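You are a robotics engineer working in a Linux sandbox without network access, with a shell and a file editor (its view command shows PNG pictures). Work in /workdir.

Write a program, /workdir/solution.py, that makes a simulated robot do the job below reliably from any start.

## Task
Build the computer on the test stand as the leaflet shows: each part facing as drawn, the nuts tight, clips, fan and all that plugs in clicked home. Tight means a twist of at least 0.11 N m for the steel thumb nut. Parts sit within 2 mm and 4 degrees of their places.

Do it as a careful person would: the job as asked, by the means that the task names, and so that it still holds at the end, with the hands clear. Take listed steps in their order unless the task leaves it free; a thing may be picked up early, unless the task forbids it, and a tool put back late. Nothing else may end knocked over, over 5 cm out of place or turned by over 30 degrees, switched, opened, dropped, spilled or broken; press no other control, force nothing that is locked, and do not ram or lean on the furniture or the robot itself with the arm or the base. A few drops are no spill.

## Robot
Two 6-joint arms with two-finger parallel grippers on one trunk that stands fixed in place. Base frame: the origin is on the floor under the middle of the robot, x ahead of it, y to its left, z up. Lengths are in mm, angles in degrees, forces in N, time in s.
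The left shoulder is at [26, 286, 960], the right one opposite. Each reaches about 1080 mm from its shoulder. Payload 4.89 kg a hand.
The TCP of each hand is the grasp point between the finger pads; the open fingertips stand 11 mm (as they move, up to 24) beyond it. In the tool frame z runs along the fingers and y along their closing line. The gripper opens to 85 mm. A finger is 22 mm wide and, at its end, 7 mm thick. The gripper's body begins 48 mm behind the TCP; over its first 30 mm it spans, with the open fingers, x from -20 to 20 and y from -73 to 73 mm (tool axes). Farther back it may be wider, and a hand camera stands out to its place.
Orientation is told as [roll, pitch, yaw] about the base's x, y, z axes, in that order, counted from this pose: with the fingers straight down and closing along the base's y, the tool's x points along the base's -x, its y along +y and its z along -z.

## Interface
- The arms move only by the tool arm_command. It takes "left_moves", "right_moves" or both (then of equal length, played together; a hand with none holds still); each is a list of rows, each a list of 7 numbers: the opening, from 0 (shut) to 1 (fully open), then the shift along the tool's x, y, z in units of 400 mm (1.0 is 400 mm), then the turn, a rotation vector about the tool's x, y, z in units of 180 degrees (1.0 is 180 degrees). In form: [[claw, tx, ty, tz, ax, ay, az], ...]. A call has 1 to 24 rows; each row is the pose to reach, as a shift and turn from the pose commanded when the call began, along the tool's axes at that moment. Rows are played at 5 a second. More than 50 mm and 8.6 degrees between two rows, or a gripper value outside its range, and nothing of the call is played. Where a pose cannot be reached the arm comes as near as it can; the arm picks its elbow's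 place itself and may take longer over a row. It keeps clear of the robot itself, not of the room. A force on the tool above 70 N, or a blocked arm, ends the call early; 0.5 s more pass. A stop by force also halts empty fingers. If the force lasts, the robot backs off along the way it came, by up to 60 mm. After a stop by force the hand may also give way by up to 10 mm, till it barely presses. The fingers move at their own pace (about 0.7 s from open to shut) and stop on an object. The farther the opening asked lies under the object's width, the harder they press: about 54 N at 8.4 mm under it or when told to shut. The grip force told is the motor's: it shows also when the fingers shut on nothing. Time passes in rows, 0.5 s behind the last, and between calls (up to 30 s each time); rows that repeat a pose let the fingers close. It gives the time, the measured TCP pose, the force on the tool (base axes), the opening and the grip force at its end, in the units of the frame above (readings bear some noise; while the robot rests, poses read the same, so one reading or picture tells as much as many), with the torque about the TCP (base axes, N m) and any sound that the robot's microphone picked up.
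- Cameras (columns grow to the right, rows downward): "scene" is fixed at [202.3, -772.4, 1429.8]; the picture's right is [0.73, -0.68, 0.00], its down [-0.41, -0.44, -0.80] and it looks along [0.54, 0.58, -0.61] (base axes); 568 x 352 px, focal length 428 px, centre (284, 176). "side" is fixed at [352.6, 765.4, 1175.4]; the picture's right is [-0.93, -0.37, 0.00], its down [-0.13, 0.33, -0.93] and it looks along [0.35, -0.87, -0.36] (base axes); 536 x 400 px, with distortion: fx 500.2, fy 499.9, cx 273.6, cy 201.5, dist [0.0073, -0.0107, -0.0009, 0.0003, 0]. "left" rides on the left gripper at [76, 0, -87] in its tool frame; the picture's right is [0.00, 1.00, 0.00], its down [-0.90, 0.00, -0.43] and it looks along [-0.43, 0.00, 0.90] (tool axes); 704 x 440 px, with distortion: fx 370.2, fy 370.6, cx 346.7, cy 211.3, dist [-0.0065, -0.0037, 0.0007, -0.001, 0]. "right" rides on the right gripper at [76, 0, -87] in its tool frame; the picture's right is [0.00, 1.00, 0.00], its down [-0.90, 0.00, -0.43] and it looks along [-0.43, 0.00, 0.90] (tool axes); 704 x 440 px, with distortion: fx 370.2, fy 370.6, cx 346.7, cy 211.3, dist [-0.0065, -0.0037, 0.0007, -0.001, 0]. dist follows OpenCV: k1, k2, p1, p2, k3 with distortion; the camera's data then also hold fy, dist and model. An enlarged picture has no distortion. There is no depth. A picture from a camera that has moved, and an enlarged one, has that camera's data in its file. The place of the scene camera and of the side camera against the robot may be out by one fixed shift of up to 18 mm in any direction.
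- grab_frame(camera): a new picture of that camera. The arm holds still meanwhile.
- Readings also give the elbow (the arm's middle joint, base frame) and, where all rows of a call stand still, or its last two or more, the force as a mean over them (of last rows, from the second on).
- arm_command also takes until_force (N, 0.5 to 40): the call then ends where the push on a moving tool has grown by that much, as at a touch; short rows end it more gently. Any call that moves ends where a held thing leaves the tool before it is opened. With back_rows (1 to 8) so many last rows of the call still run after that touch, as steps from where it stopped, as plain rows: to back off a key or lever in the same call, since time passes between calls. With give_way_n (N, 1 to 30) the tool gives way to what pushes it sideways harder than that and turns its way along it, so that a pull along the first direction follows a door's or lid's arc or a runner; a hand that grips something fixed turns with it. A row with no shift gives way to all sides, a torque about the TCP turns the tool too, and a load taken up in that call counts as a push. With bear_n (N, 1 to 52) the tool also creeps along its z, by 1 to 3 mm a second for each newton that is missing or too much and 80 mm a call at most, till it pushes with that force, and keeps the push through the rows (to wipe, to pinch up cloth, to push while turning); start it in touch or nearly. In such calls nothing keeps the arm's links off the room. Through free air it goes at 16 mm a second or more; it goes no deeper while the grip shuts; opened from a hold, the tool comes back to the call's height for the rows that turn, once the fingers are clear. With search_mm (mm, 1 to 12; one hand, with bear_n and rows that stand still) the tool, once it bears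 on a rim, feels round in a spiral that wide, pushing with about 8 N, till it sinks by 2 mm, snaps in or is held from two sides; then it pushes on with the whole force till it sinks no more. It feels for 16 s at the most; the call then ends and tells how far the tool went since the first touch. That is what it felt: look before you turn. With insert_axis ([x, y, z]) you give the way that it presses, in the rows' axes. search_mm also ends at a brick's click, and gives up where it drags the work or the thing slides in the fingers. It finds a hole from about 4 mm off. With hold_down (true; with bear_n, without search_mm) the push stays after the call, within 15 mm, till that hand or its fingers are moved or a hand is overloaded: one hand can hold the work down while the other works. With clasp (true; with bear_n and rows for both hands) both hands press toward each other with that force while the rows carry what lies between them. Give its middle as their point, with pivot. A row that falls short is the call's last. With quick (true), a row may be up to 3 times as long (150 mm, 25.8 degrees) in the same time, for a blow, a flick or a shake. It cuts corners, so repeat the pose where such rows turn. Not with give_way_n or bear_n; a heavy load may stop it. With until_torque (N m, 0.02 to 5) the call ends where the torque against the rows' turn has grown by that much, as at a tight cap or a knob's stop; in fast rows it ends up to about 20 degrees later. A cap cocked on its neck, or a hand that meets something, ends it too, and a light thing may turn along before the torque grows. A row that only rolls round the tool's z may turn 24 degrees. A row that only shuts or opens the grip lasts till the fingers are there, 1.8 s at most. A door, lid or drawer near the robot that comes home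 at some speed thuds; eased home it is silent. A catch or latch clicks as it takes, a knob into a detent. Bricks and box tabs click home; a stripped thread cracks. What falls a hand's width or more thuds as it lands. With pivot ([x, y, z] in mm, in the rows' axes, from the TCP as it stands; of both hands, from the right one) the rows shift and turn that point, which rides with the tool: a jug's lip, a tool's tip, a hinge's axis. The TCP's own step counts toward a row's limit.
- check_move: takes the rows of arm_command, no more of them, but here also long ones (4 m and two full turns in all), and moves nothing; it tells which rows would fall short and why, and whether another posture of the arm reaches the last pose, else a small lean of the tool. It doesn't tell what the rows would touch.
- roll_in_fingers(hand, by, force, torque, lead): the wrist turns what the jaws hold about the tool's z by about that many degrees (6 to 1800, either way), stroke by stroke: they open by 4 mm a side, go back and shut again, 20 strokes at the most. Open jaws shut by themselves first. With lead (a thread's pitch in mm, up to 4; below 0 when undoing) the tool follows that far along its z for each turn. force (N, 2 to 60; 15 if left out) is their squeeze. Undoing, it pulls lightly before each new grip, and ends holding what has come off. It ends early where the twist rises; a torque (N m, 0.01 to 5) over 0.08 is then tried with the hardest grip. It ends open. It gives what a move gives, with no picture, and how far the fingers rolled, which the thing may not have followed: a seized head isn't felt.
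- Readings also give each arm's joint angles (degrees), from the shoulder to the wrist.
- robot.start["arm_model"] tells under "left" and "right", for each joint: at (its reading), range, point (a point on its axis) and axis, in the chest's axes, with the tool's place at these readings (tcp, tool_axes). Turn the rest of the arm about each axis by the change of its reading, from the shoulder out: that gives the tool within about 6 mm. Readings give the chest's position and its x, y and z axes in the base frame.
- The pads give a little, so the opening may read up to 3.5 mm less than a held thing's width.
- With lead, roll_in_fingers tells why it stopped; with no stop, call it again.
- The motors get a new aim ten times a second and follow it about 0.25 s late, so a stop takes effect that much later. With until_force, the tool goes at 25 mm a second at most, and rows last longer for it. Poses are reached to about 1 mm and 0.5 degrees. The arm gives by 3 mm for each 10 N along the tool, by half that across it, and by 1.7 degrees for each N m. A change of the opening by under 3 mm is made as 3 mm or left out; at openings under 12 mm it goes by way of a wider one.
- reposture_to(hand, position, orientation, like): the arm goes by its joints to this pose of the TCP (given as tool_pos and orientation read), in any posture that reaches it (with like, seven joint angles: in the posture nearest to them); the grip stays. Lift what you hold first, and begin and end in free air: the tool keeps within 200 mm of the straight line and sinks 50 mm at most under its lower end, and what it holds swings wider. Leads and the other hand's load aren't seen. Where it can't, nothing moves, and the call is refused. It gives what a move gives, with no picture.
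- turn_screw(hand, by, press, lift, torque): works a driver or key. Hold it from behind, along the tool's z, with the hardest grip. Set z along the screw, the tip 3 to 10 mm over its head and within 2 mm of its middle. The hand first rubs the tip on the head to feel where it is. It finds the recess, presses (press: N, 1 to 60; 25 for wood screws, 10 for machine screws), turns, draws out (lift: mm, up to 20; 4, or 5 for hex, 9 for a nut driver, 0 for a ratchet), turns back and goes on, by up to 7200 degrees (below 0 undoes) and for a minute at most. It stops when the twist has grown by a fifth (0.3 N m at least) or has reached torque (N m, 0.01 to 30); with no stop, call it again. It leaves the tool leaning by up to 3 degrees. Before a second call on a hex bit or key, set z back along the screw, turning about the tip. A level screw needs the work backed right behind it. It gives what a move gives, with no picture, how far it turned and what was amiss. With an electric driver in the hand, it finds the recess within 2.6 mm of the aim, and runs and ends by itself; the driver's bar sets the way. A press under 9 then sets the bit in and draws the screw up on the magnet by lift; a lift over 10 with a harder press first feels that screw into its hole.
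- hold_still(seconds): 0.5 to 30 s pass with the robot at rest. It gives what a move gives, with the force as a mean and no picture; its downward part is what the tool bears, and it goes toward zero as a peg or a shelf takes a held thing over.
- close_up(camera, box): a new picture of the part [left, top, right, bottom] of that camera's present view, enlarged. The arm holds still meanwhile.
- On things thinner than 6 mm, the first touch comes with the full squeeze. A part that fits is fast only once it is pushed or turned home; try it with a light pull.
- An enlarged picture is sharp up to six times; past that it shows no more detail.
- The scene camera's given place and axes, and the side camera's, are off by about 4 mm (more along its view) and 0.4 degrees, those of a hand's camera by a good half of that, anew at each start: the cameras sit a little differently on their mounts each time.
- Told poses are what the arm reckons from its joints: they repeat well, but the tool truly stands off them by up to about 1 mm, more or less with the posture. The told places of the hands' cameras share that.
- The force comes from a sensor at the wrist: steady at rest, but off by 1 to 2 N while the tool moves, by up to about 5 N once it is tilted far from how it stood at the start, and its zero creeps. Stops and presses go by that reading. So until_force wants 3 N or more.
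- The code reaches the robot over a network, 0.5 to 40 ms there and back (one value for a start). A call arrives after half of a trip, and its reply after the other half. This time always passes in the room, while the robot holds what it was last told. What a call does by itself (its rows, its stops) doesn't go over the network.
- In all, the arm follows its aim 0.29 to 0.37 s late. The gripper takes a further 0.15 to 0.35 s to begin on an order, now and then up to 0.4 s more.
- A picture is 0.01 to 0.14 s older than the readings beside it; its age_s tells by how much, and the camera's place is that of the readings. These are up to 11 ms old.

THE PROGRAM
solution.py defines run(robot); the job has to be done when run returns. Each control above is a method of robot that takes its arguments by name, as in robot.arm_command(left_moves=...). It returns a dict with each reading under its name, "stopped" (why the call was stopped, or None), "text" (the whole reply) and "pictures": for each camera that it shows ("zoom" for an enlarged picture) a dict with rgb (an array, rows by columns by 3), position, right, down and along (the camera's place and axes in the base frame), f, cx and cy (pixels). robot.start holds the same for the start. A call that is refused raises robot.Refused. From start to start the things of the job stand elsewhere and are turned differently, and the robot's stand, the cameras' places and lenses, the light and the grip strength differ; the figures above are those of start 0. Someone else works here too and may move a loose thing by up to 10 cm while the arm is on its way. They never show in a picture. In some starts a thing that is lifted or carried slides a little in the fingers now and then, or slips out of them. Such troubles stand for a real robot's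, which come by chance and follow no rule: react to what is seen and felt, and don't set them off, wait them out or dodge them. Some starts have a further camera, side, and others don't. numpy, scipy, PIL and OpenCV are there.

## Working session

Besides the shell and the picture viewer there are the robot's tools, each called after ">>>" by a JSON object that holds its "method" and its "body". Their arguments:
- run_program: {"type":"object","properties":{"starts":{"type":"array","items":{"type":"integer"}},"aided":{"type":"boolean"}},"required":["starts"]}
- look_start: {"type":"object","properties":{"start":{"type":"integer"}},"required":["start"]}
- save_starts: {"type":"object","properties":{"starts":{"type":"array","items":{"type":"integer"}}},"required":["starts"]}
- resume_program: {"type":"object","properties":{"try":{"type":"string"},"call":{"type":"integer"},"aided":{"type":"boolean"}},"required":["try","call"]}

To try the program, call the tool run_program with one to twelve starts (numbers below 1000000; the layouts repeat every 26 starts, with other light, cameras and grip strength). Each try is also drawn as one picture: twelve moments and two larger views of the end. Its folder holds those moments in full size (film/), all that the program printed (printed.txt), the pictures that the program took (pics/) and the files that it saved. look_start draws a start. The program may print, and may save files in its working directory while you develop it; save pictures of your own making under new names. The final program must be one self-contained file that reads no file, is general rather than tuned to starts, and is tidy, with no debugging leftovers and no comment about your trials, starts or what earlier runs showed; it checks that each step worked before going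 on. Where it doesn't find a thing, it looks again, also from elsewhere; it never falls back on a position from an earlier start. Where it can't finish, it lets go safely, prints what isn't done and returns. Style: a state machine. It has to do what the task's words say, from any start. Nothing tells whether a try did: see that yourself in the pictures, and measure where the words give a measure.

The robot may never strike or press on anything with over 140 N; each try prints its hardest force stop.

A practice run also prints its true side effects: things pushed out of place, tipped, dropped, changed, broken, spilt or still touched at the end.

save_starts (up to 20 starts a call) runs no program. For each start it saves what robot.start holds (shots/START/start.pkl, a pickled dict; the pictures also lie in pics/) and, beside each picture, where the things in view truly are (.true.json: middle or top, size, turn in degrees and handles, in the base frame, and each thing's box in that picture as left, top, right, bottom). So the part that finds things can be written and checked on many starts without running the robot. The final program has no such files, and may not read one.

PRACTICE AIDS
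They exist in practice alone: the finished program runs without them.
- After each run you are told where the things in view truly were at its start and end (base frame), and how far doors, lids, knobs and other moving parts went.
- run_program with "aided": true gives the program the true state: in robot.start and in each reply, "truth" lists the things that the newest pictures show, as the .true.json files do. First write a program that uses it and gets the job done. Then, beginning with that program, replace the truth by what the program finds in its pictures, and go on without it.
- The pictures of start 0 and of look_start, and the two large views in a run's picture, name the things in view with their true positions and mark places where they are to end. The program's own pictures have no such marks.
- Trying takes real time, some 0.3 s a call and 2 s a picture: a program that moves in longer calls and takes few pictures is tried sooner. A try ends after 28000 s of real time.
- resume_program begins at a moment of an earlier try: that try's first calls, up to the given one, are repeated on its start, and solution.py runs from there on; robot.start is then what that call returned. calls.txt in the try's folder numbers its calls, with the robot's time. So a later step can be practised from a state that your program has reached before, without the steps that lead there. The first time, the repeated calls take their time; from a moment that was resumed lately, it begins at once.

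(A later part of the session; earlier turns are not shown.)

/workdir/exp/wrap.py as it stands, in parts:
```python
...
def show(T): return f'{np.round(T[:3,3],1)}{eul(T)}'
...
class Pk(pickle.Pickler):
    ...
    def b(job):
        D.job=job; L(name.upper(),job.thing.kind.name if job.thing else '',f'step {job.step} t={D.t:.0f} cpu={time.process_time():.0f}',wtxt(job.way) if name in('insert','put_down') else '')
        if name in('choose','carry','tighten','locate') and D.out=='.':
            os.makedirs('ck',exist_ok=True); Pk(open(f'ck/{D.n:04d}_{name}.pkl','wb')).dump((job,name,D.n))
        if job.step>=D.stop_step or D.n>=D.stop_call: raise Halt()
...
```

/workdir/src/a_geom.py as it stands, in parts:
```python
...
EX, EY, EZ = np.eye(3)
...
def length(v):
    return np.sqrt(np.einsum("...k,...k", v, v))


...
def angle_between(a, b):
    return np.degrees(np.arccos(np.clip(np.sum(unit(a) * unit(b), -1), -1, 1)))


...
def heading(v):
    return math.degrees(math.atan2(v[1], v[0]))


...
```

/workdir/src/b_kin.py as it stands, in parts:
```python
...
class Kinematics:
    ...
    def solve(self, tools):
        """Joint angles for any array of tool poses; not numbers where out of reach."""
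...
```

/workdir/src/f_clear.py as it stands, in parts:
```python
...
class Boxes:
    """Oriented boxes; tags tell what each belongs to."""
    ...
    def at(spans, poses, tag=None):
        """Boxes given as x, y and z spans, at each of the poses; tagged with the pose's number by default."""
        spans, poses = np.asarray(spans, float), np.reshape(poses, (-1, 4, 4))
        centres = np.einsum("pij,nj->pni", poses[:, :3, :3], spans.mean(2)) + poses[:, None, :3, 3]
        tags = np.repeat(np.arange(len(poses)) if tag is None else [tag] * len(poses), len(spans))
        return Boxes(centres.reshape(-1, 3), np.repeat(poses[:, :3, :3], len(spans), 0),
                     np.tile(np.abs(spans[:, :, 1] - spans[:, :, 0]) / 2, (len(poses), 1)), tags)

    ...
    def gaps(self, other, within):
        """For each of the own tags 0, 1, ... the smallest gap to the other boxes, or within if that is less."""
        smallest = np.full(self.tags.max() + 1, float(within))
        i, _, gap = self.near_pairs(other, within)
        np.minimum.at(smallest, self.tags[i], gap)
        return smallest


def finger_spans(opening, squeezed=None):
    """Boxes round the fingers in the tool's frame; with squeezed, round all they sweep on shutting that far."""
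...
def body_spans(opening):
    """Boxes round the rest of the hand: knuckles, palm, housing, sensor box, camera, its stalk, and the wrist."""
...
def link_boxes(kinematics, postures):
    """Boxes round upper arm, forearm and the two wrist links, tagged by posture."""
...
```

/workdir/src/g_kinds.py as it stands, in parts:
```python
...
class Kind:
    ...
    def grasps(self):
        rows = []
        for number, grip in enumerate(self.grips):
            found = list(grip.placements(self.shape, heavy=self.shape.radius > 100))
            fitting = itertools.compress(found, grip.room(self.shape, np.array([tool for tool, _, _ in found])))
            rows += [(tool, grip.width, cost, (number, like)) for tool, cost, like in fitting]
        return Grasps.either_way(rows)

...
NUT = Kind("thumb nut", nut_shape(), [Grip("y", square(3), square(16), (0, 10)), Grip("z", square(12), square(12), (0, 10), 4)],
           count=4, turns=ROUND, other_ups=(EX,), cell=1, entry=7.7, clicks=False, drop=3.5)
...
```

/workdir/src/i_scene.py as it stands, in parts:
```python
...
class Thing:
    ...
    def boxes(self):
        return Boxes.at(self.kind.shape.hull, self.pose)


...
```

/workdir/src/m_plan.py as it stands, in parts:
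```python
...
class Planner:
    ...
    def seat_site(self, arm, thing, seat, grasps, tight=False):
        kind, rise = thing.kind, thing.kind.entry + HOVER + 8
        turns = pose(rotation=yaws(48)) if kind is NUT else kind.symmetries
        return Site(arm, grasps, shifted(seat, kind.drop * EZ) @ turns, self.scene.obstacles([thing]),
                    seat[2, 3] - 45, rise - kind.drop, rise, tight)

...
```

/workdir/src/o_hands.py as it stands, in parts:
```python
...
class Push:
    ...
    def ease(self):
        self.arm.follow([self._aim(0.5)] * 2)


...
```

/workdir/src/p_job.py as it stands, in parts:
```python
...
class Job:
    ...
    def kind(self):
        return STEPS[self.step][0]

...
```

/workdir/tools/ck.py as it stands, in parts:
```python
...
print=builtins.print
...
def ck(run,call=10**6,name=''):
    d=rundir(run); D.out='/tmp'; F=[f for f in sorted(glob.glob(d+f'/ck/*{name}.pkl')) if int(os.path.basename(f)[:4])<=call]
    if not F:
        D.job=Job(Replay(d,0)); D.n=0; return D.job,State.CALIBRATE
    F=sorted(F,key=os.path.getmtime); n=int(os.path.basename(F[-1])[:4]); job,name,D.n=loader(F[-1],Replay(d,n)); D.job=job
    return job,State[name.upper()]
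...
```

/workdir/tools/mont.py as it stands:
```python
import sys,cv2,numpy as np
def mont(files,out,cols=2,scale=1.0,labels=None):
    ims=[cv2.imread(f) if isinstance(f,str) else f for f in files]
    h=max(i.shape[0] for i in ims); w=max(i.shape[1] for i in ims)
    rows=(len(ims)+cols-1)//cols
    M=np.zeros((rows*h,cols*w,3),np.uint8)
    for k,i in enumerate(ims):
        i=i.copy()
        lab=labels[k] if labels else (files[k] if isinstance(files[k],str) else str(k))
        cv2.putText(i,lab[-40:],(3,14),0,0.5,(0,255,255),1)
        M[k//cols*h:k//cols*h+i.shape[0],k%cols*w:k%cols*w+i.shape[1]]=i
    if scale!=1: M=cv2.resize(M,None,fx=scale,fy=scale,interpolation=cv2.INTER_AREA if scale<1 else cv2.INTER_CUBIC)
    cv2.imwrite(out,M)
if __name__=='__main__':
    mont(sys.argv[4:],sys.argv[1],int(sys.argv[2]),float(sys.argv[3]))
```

```bash
cd /workdir; export OMP_NUM_THREADS=1; for d in runs/0*_start{7,33}; do [ -f $d/log.txt ] && [ $(grep -c "nut fitted" $d/log.txt) -gt 1 ] && echo $d $(grep -c fitted $d/log.txt) && grep -E "way_to_seat|strokes" $d/log.txt | sed -n 2,14p | cut -c1-42 | paste -sd'|' | cut -c1-700; done | tail -8; cat > /tmp/a.py <<'EOF'
exec(open('/workdir/tools/ck.py').read())
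job,st=ck('049_start59',255,'locate'); sc=job.scene; pl=job.crew.planner; nut=job.thing; arm=job.arms[1]
seat=job.seat
s=pl.seat_site(arm,nut,seat,NUT.grasps,False)
r,c=np.nonzero(np.isfinite(s.costs)); T=s.tools[r,c]; w=NUT.grasps.widths[r]; T=T[w==16]; r=r[w==16]
tilt=angle_between(T[:,:3,2],-EZ)
res={}
for t in sc.things:
    if length(t.centre-seat[:3,3])>400 or t is nut: continue
    B=t.boxes()
    res[t.kind.name+str(len(res))]=(Boxes.at(finger_spans(20,16),T).gaps(B,3),Boxes.at(body_spans(29),T).gaps(B,12),link_boxes(arm.kinematics,arm.kinematics.solve(T)).gaps(B,12))
f=np.min([v[0] for v in res.values()],0); b=np.min([np.minimum(v[1],v[2]) for v in res.values()],0)
for tl in range(0,70,10):
    m=np.abs(tilt-tl)<1
    if m.any():
        k=np.flatnonzero(m)[np.argmax(np.minimum(f-0.6,b-4)[m])]
        print(tl,m.sum(),'finger',f[k].round(1),'body',b[k].round(1),'ease',arm.kinematics.ease(T[k]).round(1),{n:[round(float(x[k]),1) for x in v] for n,v in res.items() if min(v[1][k],v[2][k])<12 or v[0][k]<3},show(NUT.grasps.tools[r[k]]),heading(T[k,:3,2]).round(),heading(T[k,:3,0]).round())
EOF
python /tmp/a.py; grep -n "JOINT_MARGIN =" src/*; grep -n "def board_shape" -A42 src/d_models.py
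```

```text
src/j_arm.py:8:JOINT_MARGIN = 3.0
62:def board_shape():
63-    solids = [box(square(226), square(186), (-BOARD_THICKNESS, 0), BOARD_BLUE),
64-              box((-113, -89), (-5, 60.1), (0, 27.2), ALUMINIUM),
65-              slab(PROCESSOR_AT, (45, 45), (0, 3), BLACK),
66-              extrude("z", decal(0), [(-58, 14), (-44.6, 14), (-58, 27.4)], YELLOW),
67-              slab(STICK_AT, (76, 18), (0, 1), BLACK),
68-              box((-86, -82.8), about(STICK_AT[1], 22.2), (0, 6.3), ORANGE),
69-              slab((25, -13), (22, 22), (0, 3), BLACK),
70-              cylinder("z", (0, 6.6), BEEPER_AT, 13.2, WHITE),
71-              cylinder("z", decal(6.6), BEEPER_AT, 5.6, (90, 90, 90))]
72-    for hole in BOARD_HOLES:
73-        solids += [cylinder("z", decal(0), hole, 12.1, WHITE), cylinder("z", decal(0.03), hole, 5.1, HOLE)]
74-    for centre in STUDS_AT:
75-        solids += [cylinder("z", (0, 12.1), centre, 10.1, BRASS, sides=6),
76-                   cylinder("z", (12.1, 26.4), centre, 5.1, STEEL),
77-                   cylinder("z", (26.4, 27.9), centre, 5.1, STEEL, 2.5)]
78-    solids += socket(PROCESSOR_AT, (38.3, 38.3), (45.2, 45.2), (3, 6.5), (1.2, 1.4), WHITE, (10.4, 10.4))
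79-    solids += socket(STICK_AT, (81, 23), (86, 28), (0, 5.4), (1, 1.1), BLACK, (7.4, 7.4))
80-    solids += socket(POWER_AT, (7.8, 50.8), (13.7, 56.7), (0, 6.5), (1.0, 1.0), WHITE)
81-    solids.append(slab(POWER_AT, (7.8, 50.8), (0, 0.6), BLACK))
82-    for centre in MEMORY_AT:
83-        solids += socket(centre, (2.6, 134), (8.5, 142), (0, 6.4), (1, 1), BLACK)
84-        solids += [wall("x", about(centre[0], 8.5), centre[1] + sign * 67.0, centre[1] + sign * 71, (6.4, 16.1),
85-                        (2.0, 2.0), colour) for sign, colour in ((-1, WHITE), (1, BLACK))]
86-    for centre, length, colour in ((NETWORK_AT, 26.7, SLOT_GREEN), (GRAPHICS_AT, 80.7, SLOT_RED),
87-                                   (DIAGNOSTIC_AT, 40.7, SLOT_PURPLE), (CELL_AT, 10.7, YELLOW)):
88-        solids += socket(centre, (length, 2.6), (length + 5.8, 8.6), (0, 6.45), (1, 1), colour)
89-    solids += [slab((25 + k * 3.4, -13), (1.7, 22), (3, 17.2), BLACK) for k in range(-3, 4)]
90-    solids += [cylinder("z", (0, 8.5), (12 * k - 66, 86), 6.5, STEEL, sides=16) for k in range(8)]
91-    solids += [slab((-80, y), (8, 8), (0, 5.1), BLACK) for y in (18, 30, 66)]
92-    return Shape(solids)
93-
94-
95-def stand_shape():
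96-    """The test stand; its origin lies on the bench under the middle of the four studs."""
97-    solids = [box(square(249.6), (-104.7, 104.2), (4.8, 6), PLATE), box((-122, -118), (-14, 69), (6, 52), ORANGE)]
98-    for hole in BOARD_HOLES:
99-        solids += [cylinder("z", (6, 18), hole, 10, BRASS, sides=6), cylinder("z", (18, 26.6), hole, 4.05, STEEL),
100-                   cylinder("z", (26.6, 28.1), hole, 4.05, STEEL, 2)]
101-    return Shape(solids)
102-
103-
104-def nut_shape():Traceback (most recent call last):
  File "/tmp/a.py", line 17, in <module>
    print(tl,m.sum(),'finger',f[k].round(1),'body',b[k].round(1),'ease',arm.kinematics.ease(T[k]).round(1),{n:[round(float(x[k]),1) for x in v] for n,v in res.items() if min(v[1][k],v[2][k])<12 or v[0][k]<3},show(NUT.grasps.tools[r[k]]),heading(T[k,:3,2]).round(),heading(T[k,:3,0]).round())
                                                                                                                                                                                                                                             ^^^^^^^^^^^^^^^^^^^^^^^^
AttributeError: 'float' object has no attribute 'round'
```

```bash
cd /workdir; export OMP_NUM_THREADS=1; sed -i 's/heading(T\[k,:3,2\]).round(),heading(T\[k,:3,0\]).round()/round(heading(T[k,:3,2])),round(heading(T[k,:3,0]))/' /tmp/a.py; python /tmp/a.py; python - <<'EOF'
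import glob,re
# which layouts have been completed in whole runs
ok={}
for d in sorted(glob.glob('/workdir/runs/0*_start*')):
    try: s=open(d+'/log.txt').read()
    except: continue
    n=s.count(' fitted'); L=int(d.split('start')[1])%26
    ok.setdefault(L,[]).append((d[14:17],n))
for L in range(26): print(L,[f'{r}:{n}' for r,n in ok.get(L,[]) if n>=2][-6:])
EOF
```

```text
20 724 finger -2.8 body 10.6 ease 5.3 {'test stand0': [-2.8, 10.6, 12.0], 'mainboard2': [-2.5, 12.0, 12.0]} [ 9.   0.  29.7][180. -20. 180.] 38 38
30 2984 finger 0.5 body 8.9 ease 12.4 {'test stand0': [0.5, 8.9, 12.0]} [-6.1  0.  31.6][180.  30. 180.] -15 165
40 3496 finger -2.1 body 5.7 ease 6.4 {'test stand0': [-1.5, 8.5, 12.0], 'mainboard2': [-2.1, 5.7, 12.0]} [-8.8  0.  28. ][180. -40.   0.] -30 -30
50 3294 finger -4.7 body 2.7 ease 15.6 {'test stand0': [0.4, 12.0, 12.0], 'mainboard2': [-4.7, 2.7, 12.0]} [14.3  0.  27.5][180. -50. 180.] 75 75
60 3978 finger -4.6 body 0.1 ease 16.5 {'test stand0': [0.4, 12.0, 12.0], 'mainboard2': [-4.6, 0.1, 12.0]} [-11.6   0.   26.7][180. -60.   0.] 75 75
0 ['035:6', '036:4', '037:17', '039:2', '039:2', '041:19']
1 ['036:4', '037:3', '041:19', '042:9']
2 ['030:2', '037:19', '049:19']
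3 ['037:2', '041:9', '042:11']
4 ['037:19', '049:13']
5 ['037:4', '041:12', '042:11']
6 ['037:13', '039:2', '042:8', '049:19']
7 ['036:5', '042:11', '049:2']
8 ['030:11', '036:4', '040:19', '049:19']
9 ['036:5', '037:19', '039:2', '042:10', '049:19']
10 ['036:4', '040:19', '049:19']
11 ['030:11', '040:19', '049:19']
12 ['036:2', '037:19', '042:10', '049:19']
13 ['030:6', '036:4', '040:19', '049:19']
14 ['040:19']
15 ['040:19']
16 ['039:5', '041:18', '042:9']
17 ['040:19']
18 ['040:19']
19 ['040:4', '042:11']
20 ['040:19']
21 ['041:19']
22 ['041:19']
23 ['041:19']
24 ['041:18', '042:8']
25 ['039:5', '041:19']
```

```bash
cd /workdir; tools/lg 049_start56 0 390 200 | grep -v "register\|   at \|held\|stroke\|CHOOSE\|^.[0-9]*. LOCATE\|^.[0-9]*. PICK" | head -130
```

```text
[0] CALIBRATE  step 0 t=0 cpu=0 
[27]   calib left 3 [0.1 0.6 2.9][-0.2 -0.1  0.1] stand [ 864.9 -120.   740.9][  0.    0.  -90.1] gain [158. 160. 166.]
[39]   calib right 3 [ 1.4 -2.   4.9][-0.3  0.2  0. ] stand [ 865.5 -120.   740.1][  0.1   0.  -90. ] gain [160. 151. 149.]
[39]   stand [ 865.2 -120.   740.5][  0.   0. -90.] leaflet [  0.5 126.4   1. ][59.5 -1.  -1.1]
[39] SURVEY  step 0 t=68 cpu=3 
[81]   discovered [('mainboard', 0.5, [-275, 20, 30]), ('rack', 0.65, [275, -8, 6]), ('block', 0.82, [-284, -159, 7]), ('graphics card', 0.77, [300, 174, 6]), ('network card', 0.69, [452, -164, 2]), (
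[81]   discovered [] missing []
[81]   discovered [] missing []
[85]   relocate thumb nut True 0.62 [-31.9 -32.1   5.6][-0.4 -0.1 97.5] moved [-0.3  1.4 -0.6] err 
[85]   way_aside r9/t0/w16 in part [-0.   0.  27.1][180.   0.   0.] 0.5s
[87]   pregrasp [0.3 0.8 0.1] open 30.0
[89]   feel {'until_force': 6} False [0.3 0.3 0.6] F [-0.3 -0.8  0.6]
[90]   grips True 15.8 16.0
[91]   grips True 15.8 16.0
[91] PUT_DOWN thumb nut step 0 t=176 cpu=15 r6/t0/w16 in part [-0.   0.  27.1][180.   0.   0.]
[93]   feel {'until_force': 4.0} True [0.  0.1 8.6] F [-0.5 -0.2  1. ]
[100]   relocate thumb nut True 0.55 [-4.8  6.8  5.5][ 0.   0.1 98.3] moved [-0.7  0.   0.2] err 
[100]   way_aside r9/t0/w16 in part [-0.   0.  27.1][180.   0. 180.] 0.1s
[102]   pregrasp [-0.4 -0.1  0.3] open 30.0
[104]   feel {'until_force': 6} False [ 0.1  0.3 -0.5] F [-1.  -0.7  1. ]
[105]   grips True 15.5 16.0
[106]   grips True 15.5 16.0
[106] PUT_DOWN thumb nut step 0 t=208 cpu=16 r7/t2/w16 in part [-0.   0.  27.1][180.   0. 180.]
[108]   feel {'until_force': 4.0} True [-0.5  0.2  6.6] F [ 0.  -0.2  1.3]
[115]   relocate beeper True 0.53 [-51.8  50.8  13.4][107.7 -71.2 144.7] moved [-1.   0.2  3.4] err 
[115]   way_aside r10/t14/w12 in part [-21.7   0.    6.5][ 0. 70.  0.] 0.5s
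[117]   pregrasp [-0.2  0.1 -1.1] open 26.5
[119]   feel {'until_force': 6} False [ 0.4  1.1 -0.1] F [-1.3 -0.6  1.1]
[120]   grips True 12.5 12.5
[121]   grips True 12.5 12.5
[121] PUT_DOWN beeper step 0 t=242 cpu=18 r7/t15/w12 in part [-21.7   0.    6.5][ 0. 70.  0.]
[123]   feel {'until_force': 4.0} True [-0.  -0.2  5.2] F [-0.9 -0.9  1.8]
[130]   relocate diagnostic card True 0.53 [35.5 12.4 13. ][91.2  4.5 83.1] moved [0.2 0.4 1.1] err 
[130]   way_aside r9/t6/w40 in part [-11.5  19.   19.8][ -90.    0. -170.] 0.6s
[132]   pregrasp [-0.8  0.3 -1.3] open 53.5
[134]   feel {'until_force': 6} False [ 0.1  0.6 -0. ] F [-1.6 -0.7  0.8]
[135]   grips True 39.9 39.5
[136]   grips True 39.9 39.5
[136] PUT_DOWN diagnostic card step 0 t=275 cpu=20 r9/t6/w40 in part [-11.5  19.   19.8][ -90.    0. -170.]
[138]   feel {'until_force': 4.0} True [ 0.7 -0.5  5.9] F [-0.3  0.4  1.1]
[145]   relocate power module True 0.63 [120.4  85.5  13. ][178.5 -75.   -1.2] moved [ 0.6  1.5 -0.3] err 
[145]   way_to_nudge r46/t0 shift [16. -0.  0.] 0.4s
[145]   way_aside r23/t20/w54R in part [20.5  1.4  0.5][ 36.  -47.8 -34.4] 1.4s
[147]   pregrasp [-0.2  1.2 -0.6] open 68.0
[149]   feel {'until_force': 6} False [ 0.2 -0.3  0.3] F [-1.6 -2.5  1.8]
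[150]   grips False 0.0 54.0
[152] >> pick: the fingers did not shut on the part as planned
[158]   relocate power module True 0.69 [122.3  94.8  10.3][147.7 -80.1  23. ] moved [ 7.1 -2.1 -0.5] err 
[158]   way_to_nudge NONE 0.7s
[158]   way_aside r16/t20/w16R in part [27.3 -0.2  3.7][-82.2  -2.8 115.1] 1.2s
[160]   pregrasp [-0.7 -0.1 -0. ] open 20.5
[162]   feel {'until_force': 6} False [-0.2  0.1  2.8] F [-2.5 -0.3  6.5]
[163]   grips False 0.0 16.0
[165] >> pick: the fingers did not shut on the part as planned
[171]   relocate power module True 0.55 [119.9  95.   10.4][-176.7  -78.3   -3. ] moved [ 3.4  2.4 -1. ] err 
[171]   way_to_nudge NONE 0.3s
[171]   way_aside r21/t30/w16R in part [24.7  0.8  2.1][-79.8  -5.8 118.8] 0.9s
[173]   pregrasp [-0.3 -0.1 -0.1] open 20.5
[175]   feel {'until_force': 6} True [-1.3 -0.5  5.2] F [-1.1 -1.   3.9]
[178] >> pick: the fingers met something on their way
[184]   relocate power module True 0.54 [120.   96.   10.7][-175.9  -78.2   -3.9] moved [ 1.  -0.1  0.2] err 
[184]   way_to_nudge NONE 0.3s
[184]   way_aside r22/t30/w18R in part [24.7 -0.9  1.9][ 75.8  -0.9 -59.9] 0.9s
[186]   pregrasp [-1.1  1.  -0.9] open 22.5
[189]   feel {'until_force': 6} True [-2.3  0.6  5.8] F [-1.5 -1.7  3.8]
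[192] >> pick: the fingers met something on their way
[199]   relocate power module True 0.56 [120.6  96.6  10.6][-176.5  -78.5   -3.1] moved [ 0.6 -0.6  0. ] err 
[199]   way_to_nudge NONE 0.3s
[199]   way_aside r25/t30/w16R in part [24.9  0.8  2.9][-80.1  -5.7 118.8] 0.8s
[201]   pregrasp [-0.2 -0.3 -0.4] open 20.5
[203]   feel {'until_force': 6} True [-0.5 -0.3  5.2] F [-2.  -1.3  3.8]
[206] >> pick: the fingers met something on their way
[212]   relocate power module True 0.59 [120.7  98.6  10.2][-178.3  -78.6   -1.5] moved [ 1.9 -0.1 -0.4] err 
[212]   way_to_nudge NONE 0.6s
[212]   way_aside r29/t40/w18R in part [23.6  2.8  1.9][ 76.2   1.3 -49.7] 1.0s
[214]   pregrasp [-0.9  1.1 -0.8] open 22.5
[218]   feel {'until_force': 6} True [-2.  -0.6  6.5] F [-1.3 -1.6  4.1]
[221] >> pick: the fingers met something on their way
[228]   relocate power module True 0.63 [121.4 102.1  10.5][-179.2  -78.7   -0.3] moved [ 3.6 -0.8  0.4] err 
[228]   way_to_nudge NONE 0.9s
[228]   way_aside r28/t30/w18R in part [24.7  1.   3.1][-80.2  -5.6 119.4] 1.3s
[230]   pregrasp [-0.5 -0.  -0.4] open 22.5
[232]   feel {'until_force': 6} True [-2.2 -0.2  5. ] F [-0.9 -0.6  3.8]
[235] >> pick: the fingers met something on their way
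[241]   relocate power module True 0.56 [121.5 103.4   9.8][-177.6  -78.8   -2.1] moved [ 1.3 -0.1 -0.7] err 
[241]   way_to_nudge NONE 1.2s
[241]   way_aside r29/t30/w20R in part [25.   3.7  4.3][ 88.   19.3 -62.4] 1.6s
[244]   pregrasp [-1.2  0.5 -0.3] open 24.5
[246]   feel {'until_force': 6} True [-1.6 -0.6  5.5] F [-1.6  0.8  3.4]
[249] >> pick: the fingers met something on their way
[251] SEARCH  step 0 t=523 cpu=34 
[255]   discovered [('power module', 0.38, [141, 104, 14])] missing []
[259]   relocate power module True 0.58 [121.5 105.5  10.5][-178.2  -78.6   -1.5] moved [ 1.9  1.4 -7.1] err 
[263]   relocate power module True 0.60 [121.5 105.3  10.1][-177.5  -78.8   -2.2] moved [-0.2 -0.  -0.4] err 
[263]   way_to_nudge NONE 0.8s
[263]   way_aside r18/t30/w18R in part [24.7  0.9  2.7][-80.3  -5.6 119. ] 1.2s
[265]   pregrasp [-0.6  0.  -0.2] open 22.5
[268]   feel {'until_force': 6} False [-0.3  0.4  2.4] F [-2.5 -0.1  6.5]
[269]   grips False 0.0 18.0
[271] >> pick: the fingers did not shut on the part as planned
[277]   relocate power module True 0.60 [125.4 106.3   9.4][-175.8  -80.4   -4.4] moved [ 0.8 -4.  -0.2] err 
[277]   way_to_nudge NONE 0.9s
[277]   way_aside r21/t30/w16R in part [25.1  0.8  4.4][-81.7  -4.8 118.9] 1.3s
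[279]   pregrasp [-0.6  0.  -0.5] open 20.5
[281]   feel {'until_force': 6} True [-1.3 -0.   4.4] F [-1.3 -1.2  3.6]
[284] >> pick: the fingers met something on their way
[290]   relocate power module True 0.63 [125.5 106.3   9.2][-176.9  -80.4   -3.2] moved [ 0.1 -0.  -0.2] err 
[290]   way_to_nudge NONE 1.0s
[290]   way_aside r23/t40/w18R in part [23.9  2.7  2.6][ 77.5   0.1 -49.9] 1.4s
[292]   pregrasp [-1.   1.3 -0.9] open 22.5
[294]   feel {'until_force': 6} True [-1.9  0.7  5.4] F [-2.1 -1.8  3.6]
[297] >> pick: the fingers met something on their way
[304]   relocate power module True 0.56 [125.2 106.5   7. ][-170.3  -83.6   -9.5] moved [ 0.3  0.2 -1.1] err 
[304]   way_to_nudge NONE 1.7s
[304]   way_aside r38/t40/w20R in part [24.7  5.4  7. ][-90.3 -10.2 128.5] 2.1s
[306]   pregrasp [ 0.2 -0.2 -0.5] open 24.5
[308]   feel {'until_force': 6} True [-3.4 -0.9  6.1] F [-1.5 -0.7  3.4]
[311] >> pick: the fingers met something on their way
[317]   relocate power module True 0.61 [125.3 106.5   7.1][-174.1  -83.8   -5.6] moved [-0.  -0.2  0.2] err 
[317]   way_to_nudge NONE 1.6s
[317]   way_aside r44/t40/w20R in part [24.5  5.5  7.6][-90.4 -10.1 129. ] 2.0s
[319]   pregrasp [-0.1 -0.1 -0.8] open 24.5
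[323]   feel {'until_force': 6} True [-5.3 -0.2  6.9] F [-1.4 -0.7  2.3]
[326] >> pick: the fingers met something on their way
[332]   relocate power module True 0.57 [125.1 106.7   7.4][-168.8  -83.7  -11. ] moved [0.2 0.2 0.3] err 
[332]   way_to_nudge NONE 1.9s
[332]   way_aside r44/t40/w20R in part [24.8  5.4  7.1][-90.4 -10.1 128.4] 2.3s
[334]   pregrasp [-0.  -0.  -1.2] open 24.5
[337]   feel {'until_force': 6} True [-3.  -0.9  6.2] F [-1.3 -0.6  3.7]
[340] >> pick: the fingers met something on their way
```

```bash
cd /workdir; ls runs/049_start56/o | grep power | head -12 | paste -sd' '; python tools/mont.py /tmp/m.png 1 0.9 runs/049_start56/o/0145_*power* runs/049_start56/o/0184_*power*  runs/049_start56/o/1176_*power* 2>&1 | tail -1; grep -n "def power_shape" -A12 src/d_models.py; tools/lg 049_start56 1160 1185 200 | head -20
```

```text
0145_09_loc_power_module.jpg 0147_10_pre_power_module.jpg 0158_11_loc_power_module.jpg 0160_12_pre_power_module.jpg 0171_13_loc_power_module.jpg 0173_14_pre_power_module.jpg 0184_15_loc_power_module.jpg 0186_16_pre_power_module.jpg 0199_17_loc_power_module.jpg 0201_18_pre_power_module.jpg 0212_19_loc_power_module.jpg 0214_20_pre_power_module.jpg
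145:def power_shape():
146-    return Shape([box(square(6.7), square(50.1), (0, 6.1), WHITE), box(square(10.6), square(52.2), (6.1, 14.1), WHITE),
147-                  box((-3.1, -1.1), square(52.1), (14.1, 38), CARD_GOLD),
148-                  box(decal(-3.1), square(44.4), (17.7, 34.1), WHITE)]
149-                 + [cylinder("z", (14.1, 35), (2, y), 5.9, COPPER if y < 0 else BLACK, sides=16)
150-                    for y in (-20, -12, 4, 12, 20)])
151-
152-
153-def card_solids(plug, length, height, colour):
154-    """What the cards share: plug, board, the black strip over the plug and the bracket."""
155-    return [box(square(plug), square(2), (0, 5.7), GOLD),
156-            box(square(length), square(2), (5.7, height - 0.2), colour),
157-            box(square(length - 8), square(6.3), (5.7, 9.3), BLACK),
[1160]      at [-0.2 -0.2  5.4] [-0.   0.   0.2] F [0.5 1.4 9.5] 
[1161]      at [-0.2 -0.2  5.3] [-0.  -0.1  0.2] F [-1.1  0.9 14.4] 
[1162]      at [ 0.2 -0.3  4.6] [0.1 0.3 0.2] F [-1.  -0.9 17.1] 
[1163]      at [ 0.1 -0.3  4.5] [0.2 0.2 0.2] F [ 0.2  0.1 19.4] 
[1164] TXT heard: snap
[1164]      at [-0.1 -0.3  0.1] [0.2 0.  0.2] F [-1.8  0.2 21.3] 
[1167] CHECK memory module step 12 t=2686 cpu=142 
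[1168]   register [-0.8  0.3  1.1] [-0.   0.1  0. ]
[1168]   seat error [0.1 7.1 1.7]
[1172]   register [-0.4  0.4  0.4] [-0.1  0.1  0. ]
[1172]   register [-1.  -0.2 -0. ] [-0.1  0.1 -0. ]
[1172]   seat error [ 0.4 -0.7  1.1]
[1172] >> memory module fitted
[1172] CHOOSE  step 13 t=2692 cpu=142 
[1172] LOCATE power module step 13 t=2692 cpu=143 
[1176]   relocate power module True 0.55 [125.3 106.8   7.1][-175.1  -83.1   -4.9] moved [ 0.4 -0.2  0.1] err 
[1176]   way_to_seat NONE 0.0s
[1176]   way_to_nudge NONE 1.5s
[1176]   way_aside NONE 1.9s
[1176] >> locate: no hand gets at the power module
```

View /tmp/m.png

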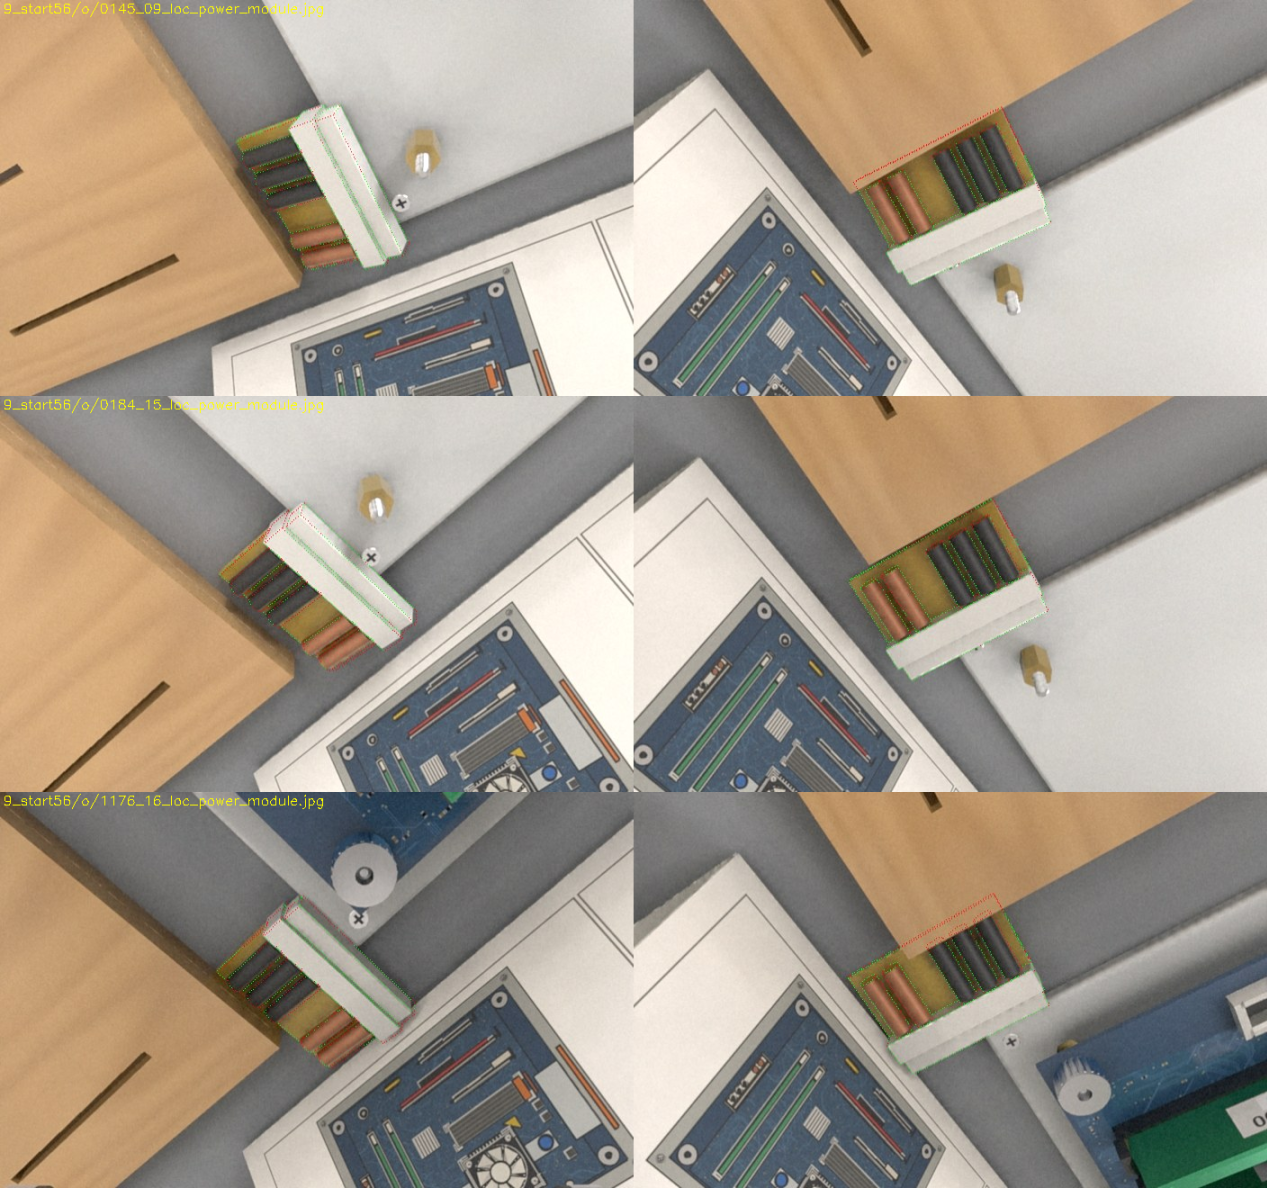

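```bash
cd /workdir; ls old; grep -l -i "drag" old/*/*.py; grep -n -A7 "relocate power" runs/037_start30/log.txt | grep -v register | cut -c1-170 | head -40; cat tools/t_plan2.py | cut -c1-240
```

```text
src3
src_ctx10
src_ctx11
src_ctx12
src_ctx13a
src_ctx14a
src_ctx15a
src_ctx16a
src_ctx16b
src_ctx17a
src_ctx9
old/src_ctx11/m_plan.py
old/src_ctx11/o_hands.py
old/src_ctx11/p_job.py
old/src_ctx16a/g_kinds.py
old/src_ctx16a/m_plan.py
old/src_ctx16a/o_hands.py
12:[89]   relocate power module True 0.51 [120.3  85.7  12.7][-177.8  -74.7   -4.6] moved [ 0.2  0.9 -0.5] err 
13-[89] CHOOSE power module step 0 t=176 cpu=20 
14-[89] LOCATE thumb nut step 0 t=176 cpu=20 
15-[93]   relocate thumb nut True 0.67 [-5.   7.6  5.8][ 1.5 -1.7 92.1] moved [ 0.3  1.  -1.7] err 
16-[93]   way_aside r9/t2/w16 in part [-0.   0.  27.1][180.   0.   0.] 0.5s
17-[93] PICK thumb nut step 0 t=185 cpu=21 
18-[95]   pregrasp [0.5 0.1 0.1] open 30.0
19-[96]   settle [-0.5 -0.2  0.1] [-0.1 -0.   0.2]
--
67:[156]   relocate power module True 0.53 [120.5  85.9  12.4][-177.5  -74.9   -4.8] moved [ 0.2 -0.2 -0.3] err 
68-[156]   way_to_drag r11/t10 shift [-25.   0.   0.] 0.1s
69-[156]   way_aside r11/t10 shift [-25.   0.   0.] 1.3s
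70-[156] DRAG power module step 0 t=321 cpu=27 
71-[159]   feel {'until_force': 4.0} True [ 0.1 -0.4 13.6] F [-0.4 -0.1  1.8]
72-[161]   feel {'until_force': 21.0} False [ 0.4 -0.2  2.3] F [ 2.2 -0.9  6. ]
73-[162] CHOOSE power module step 0 t=339 cpu=27 
74-[162] LOCATE power module step 0 t=339 cpu=27 
75:[166]   relocate power module True 0.51 [121.4  64.3   9.2][-172.6  -78.8   -8.1] moved [ 3.5 -1.  -1.9] err 
76-[166]   way_aside r7/t2/w52 in part [18.   0.  16.2][  0. -80.   0.] 0.1s
77-[166] PICK power module step 0 t=347 cpu=29 
78-[168]   pregrasp [0.4 0.1 0.4] open 66.2
79-[169]   settle [ 0.2 -0.   0.1] [ 0.  -0.3  0.1]
80-[170]   feel {'until_force': 6} False [ 0.4 -0.4  0.7] F [-1.1 -0.3  2. ]
81-[171]   grips True 51.9 52.2
82-[172]   grips True 51.9 52.2
--
526:[889]   relocate power module True 0.60 [-345.  -192.8   19.3][-178.5  -84.2   88.5] moved [ 0.2 -0.1 -1.1] err 
527-[889]   relocate diagnostic card True 0.60 [-296.6 -166.    19.5][ 91.2   3.9 124. ] moved [-0.2 -0.1 -0.1] err 
528-[889]   way_to_seat l16/t4/w52 in part [18.   0.  13.6][ -0.  80. 180.] 0.2s
529-[889] PICK power module step 13 t=2094 cpu=61 
530-[891]   pregrasp [ 0.3  0.4 -0.7] open 66.2
531-[892]   settle [ 0.1 -0.   0.3] [-0.2  0.3  0.1]
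532-[893]   feel {'until_force': 6} False [-0.3  0.3  0.4] F [ 0.3 -0.6  0.1]
533-[894]   grips True 51.9 52.2
from t_plan import *
def aside(pl,w,o):
    o.pose=pl.way_down(w.arm,w.grasp,w.tool@w.grasp.hold).tool@w.grasp.hold if w.grasp else shifted(o.pose,w.shift)
def deliver(pl,sc,t,seat,out):
    """follows the job's logic with ideal motions"""
    for n in range(5):
        o=sc.lying_on(t)
        if o:
            w=pl.way_aside(o); out.append(f'[cover {o.kind.name[:4]} {txt(w)}]')
            if w: aside(pl,w,o)
        w=pl.way_to_turn(t) or pl.way_to_seat(t,seat) or pl.way_aside(t)
        if not w:
            o=sc.nearest_loose(t); w=o and pl.way_aside(o); out.append(f'NONE at{np.round(sc.local(t.centre))}up{np.round(t.pose[2,:3],1)} near {o and o.kind.name[:4]} {txt(w)}')
            if not w: return False
            aside(pl,w,o); continue
        if not w.grasp: out.append(txt(w)); aside(pl,w,t); continue
        out.append(txt(w)+'R'*(not w.grasp.exact)); arm,g=w.arm,w.grasp; t.pose=w.tool@g.hold; t.held=True
        for k in range(4):
            arm.grasp=g; w=pl.way_on(arm,seat); arm.grasp=None
            if w is None: out.append('STUCK'); return False
            if w.arm is not arm: out.append('over '+txt(w)); arm,g=w.arm,w.grasp; continue
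            break
        t.held=False; t.pose=w.tool@g.hold
        if w.seats: out.append('in '+txt(w)); return True
        t.pose=shifted(t.pose,EZ*0); out.append(f'down {txt(w)}{np.round(sc.local(t.centre))}')
    return False
if __name__=='__main__':
  for s in map(int,sys.argv[1:]):
    sc=scene_of(s); B=sc.stand.pose; sc.things=[t for t in sc.things if not t.loose or not(abs(sc.local(t.centre)[0])<205 and sc.local(t.centre)[1]>112)]
    arms=arms_of(s); pl=Planner(sc,arms); res=[]; t0=time.process_time()
    for t in sc.loose_in(Boxes.at([((-128,128),(-108,108),(0,100))],B),sc.of_kind(BOARD)[0]):
        w=pl.way_aside(t)
        if w: aside(pl,w,t)
        if not w or not w.grasp or not w.grasp.exact: res.append(f'aside {t.kind.name[:4]} {txt(w)}')
    board=B@STEPS[0][1]
    for kind,seat in [(BOARD,np.eye(4))]+STEPS[1:]:
        C=[t for t in sc.of_kind(kind) if t.loose]
        if not C: continue
        t=C[0]; out=[]; t1=time.process_time(); ok=deliver(pl,sc,t,board@seat,out); t.held=False
        t.pose=board@seat; t.seat=seat
        if kind is NUT:
            x=min(((round(c),a.name[0],st,round(float(angle_between(T[:3,2],-EZ)))) for a in arms for c,T,st in [pl.strokes(a,t)] if c<999),default=None)
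            if x is None or x[2]<45: out.append(f'R strokes {x}')
        dt=time.process_time()-t1; x=' '.join(out)
        if not ok or 'R' in x or x.count('over')>1 or (x.count('down')>(kind in(CLIP,BEEPER))) or dt>12: res.append(f'{kind.name[:4]}{"" if ok else " FAIL"} ({dt:.0f}s): '+x)
    print(s,f'{time.process_time()-t0:.0f}s',' | '.join(res),flush=True)
```

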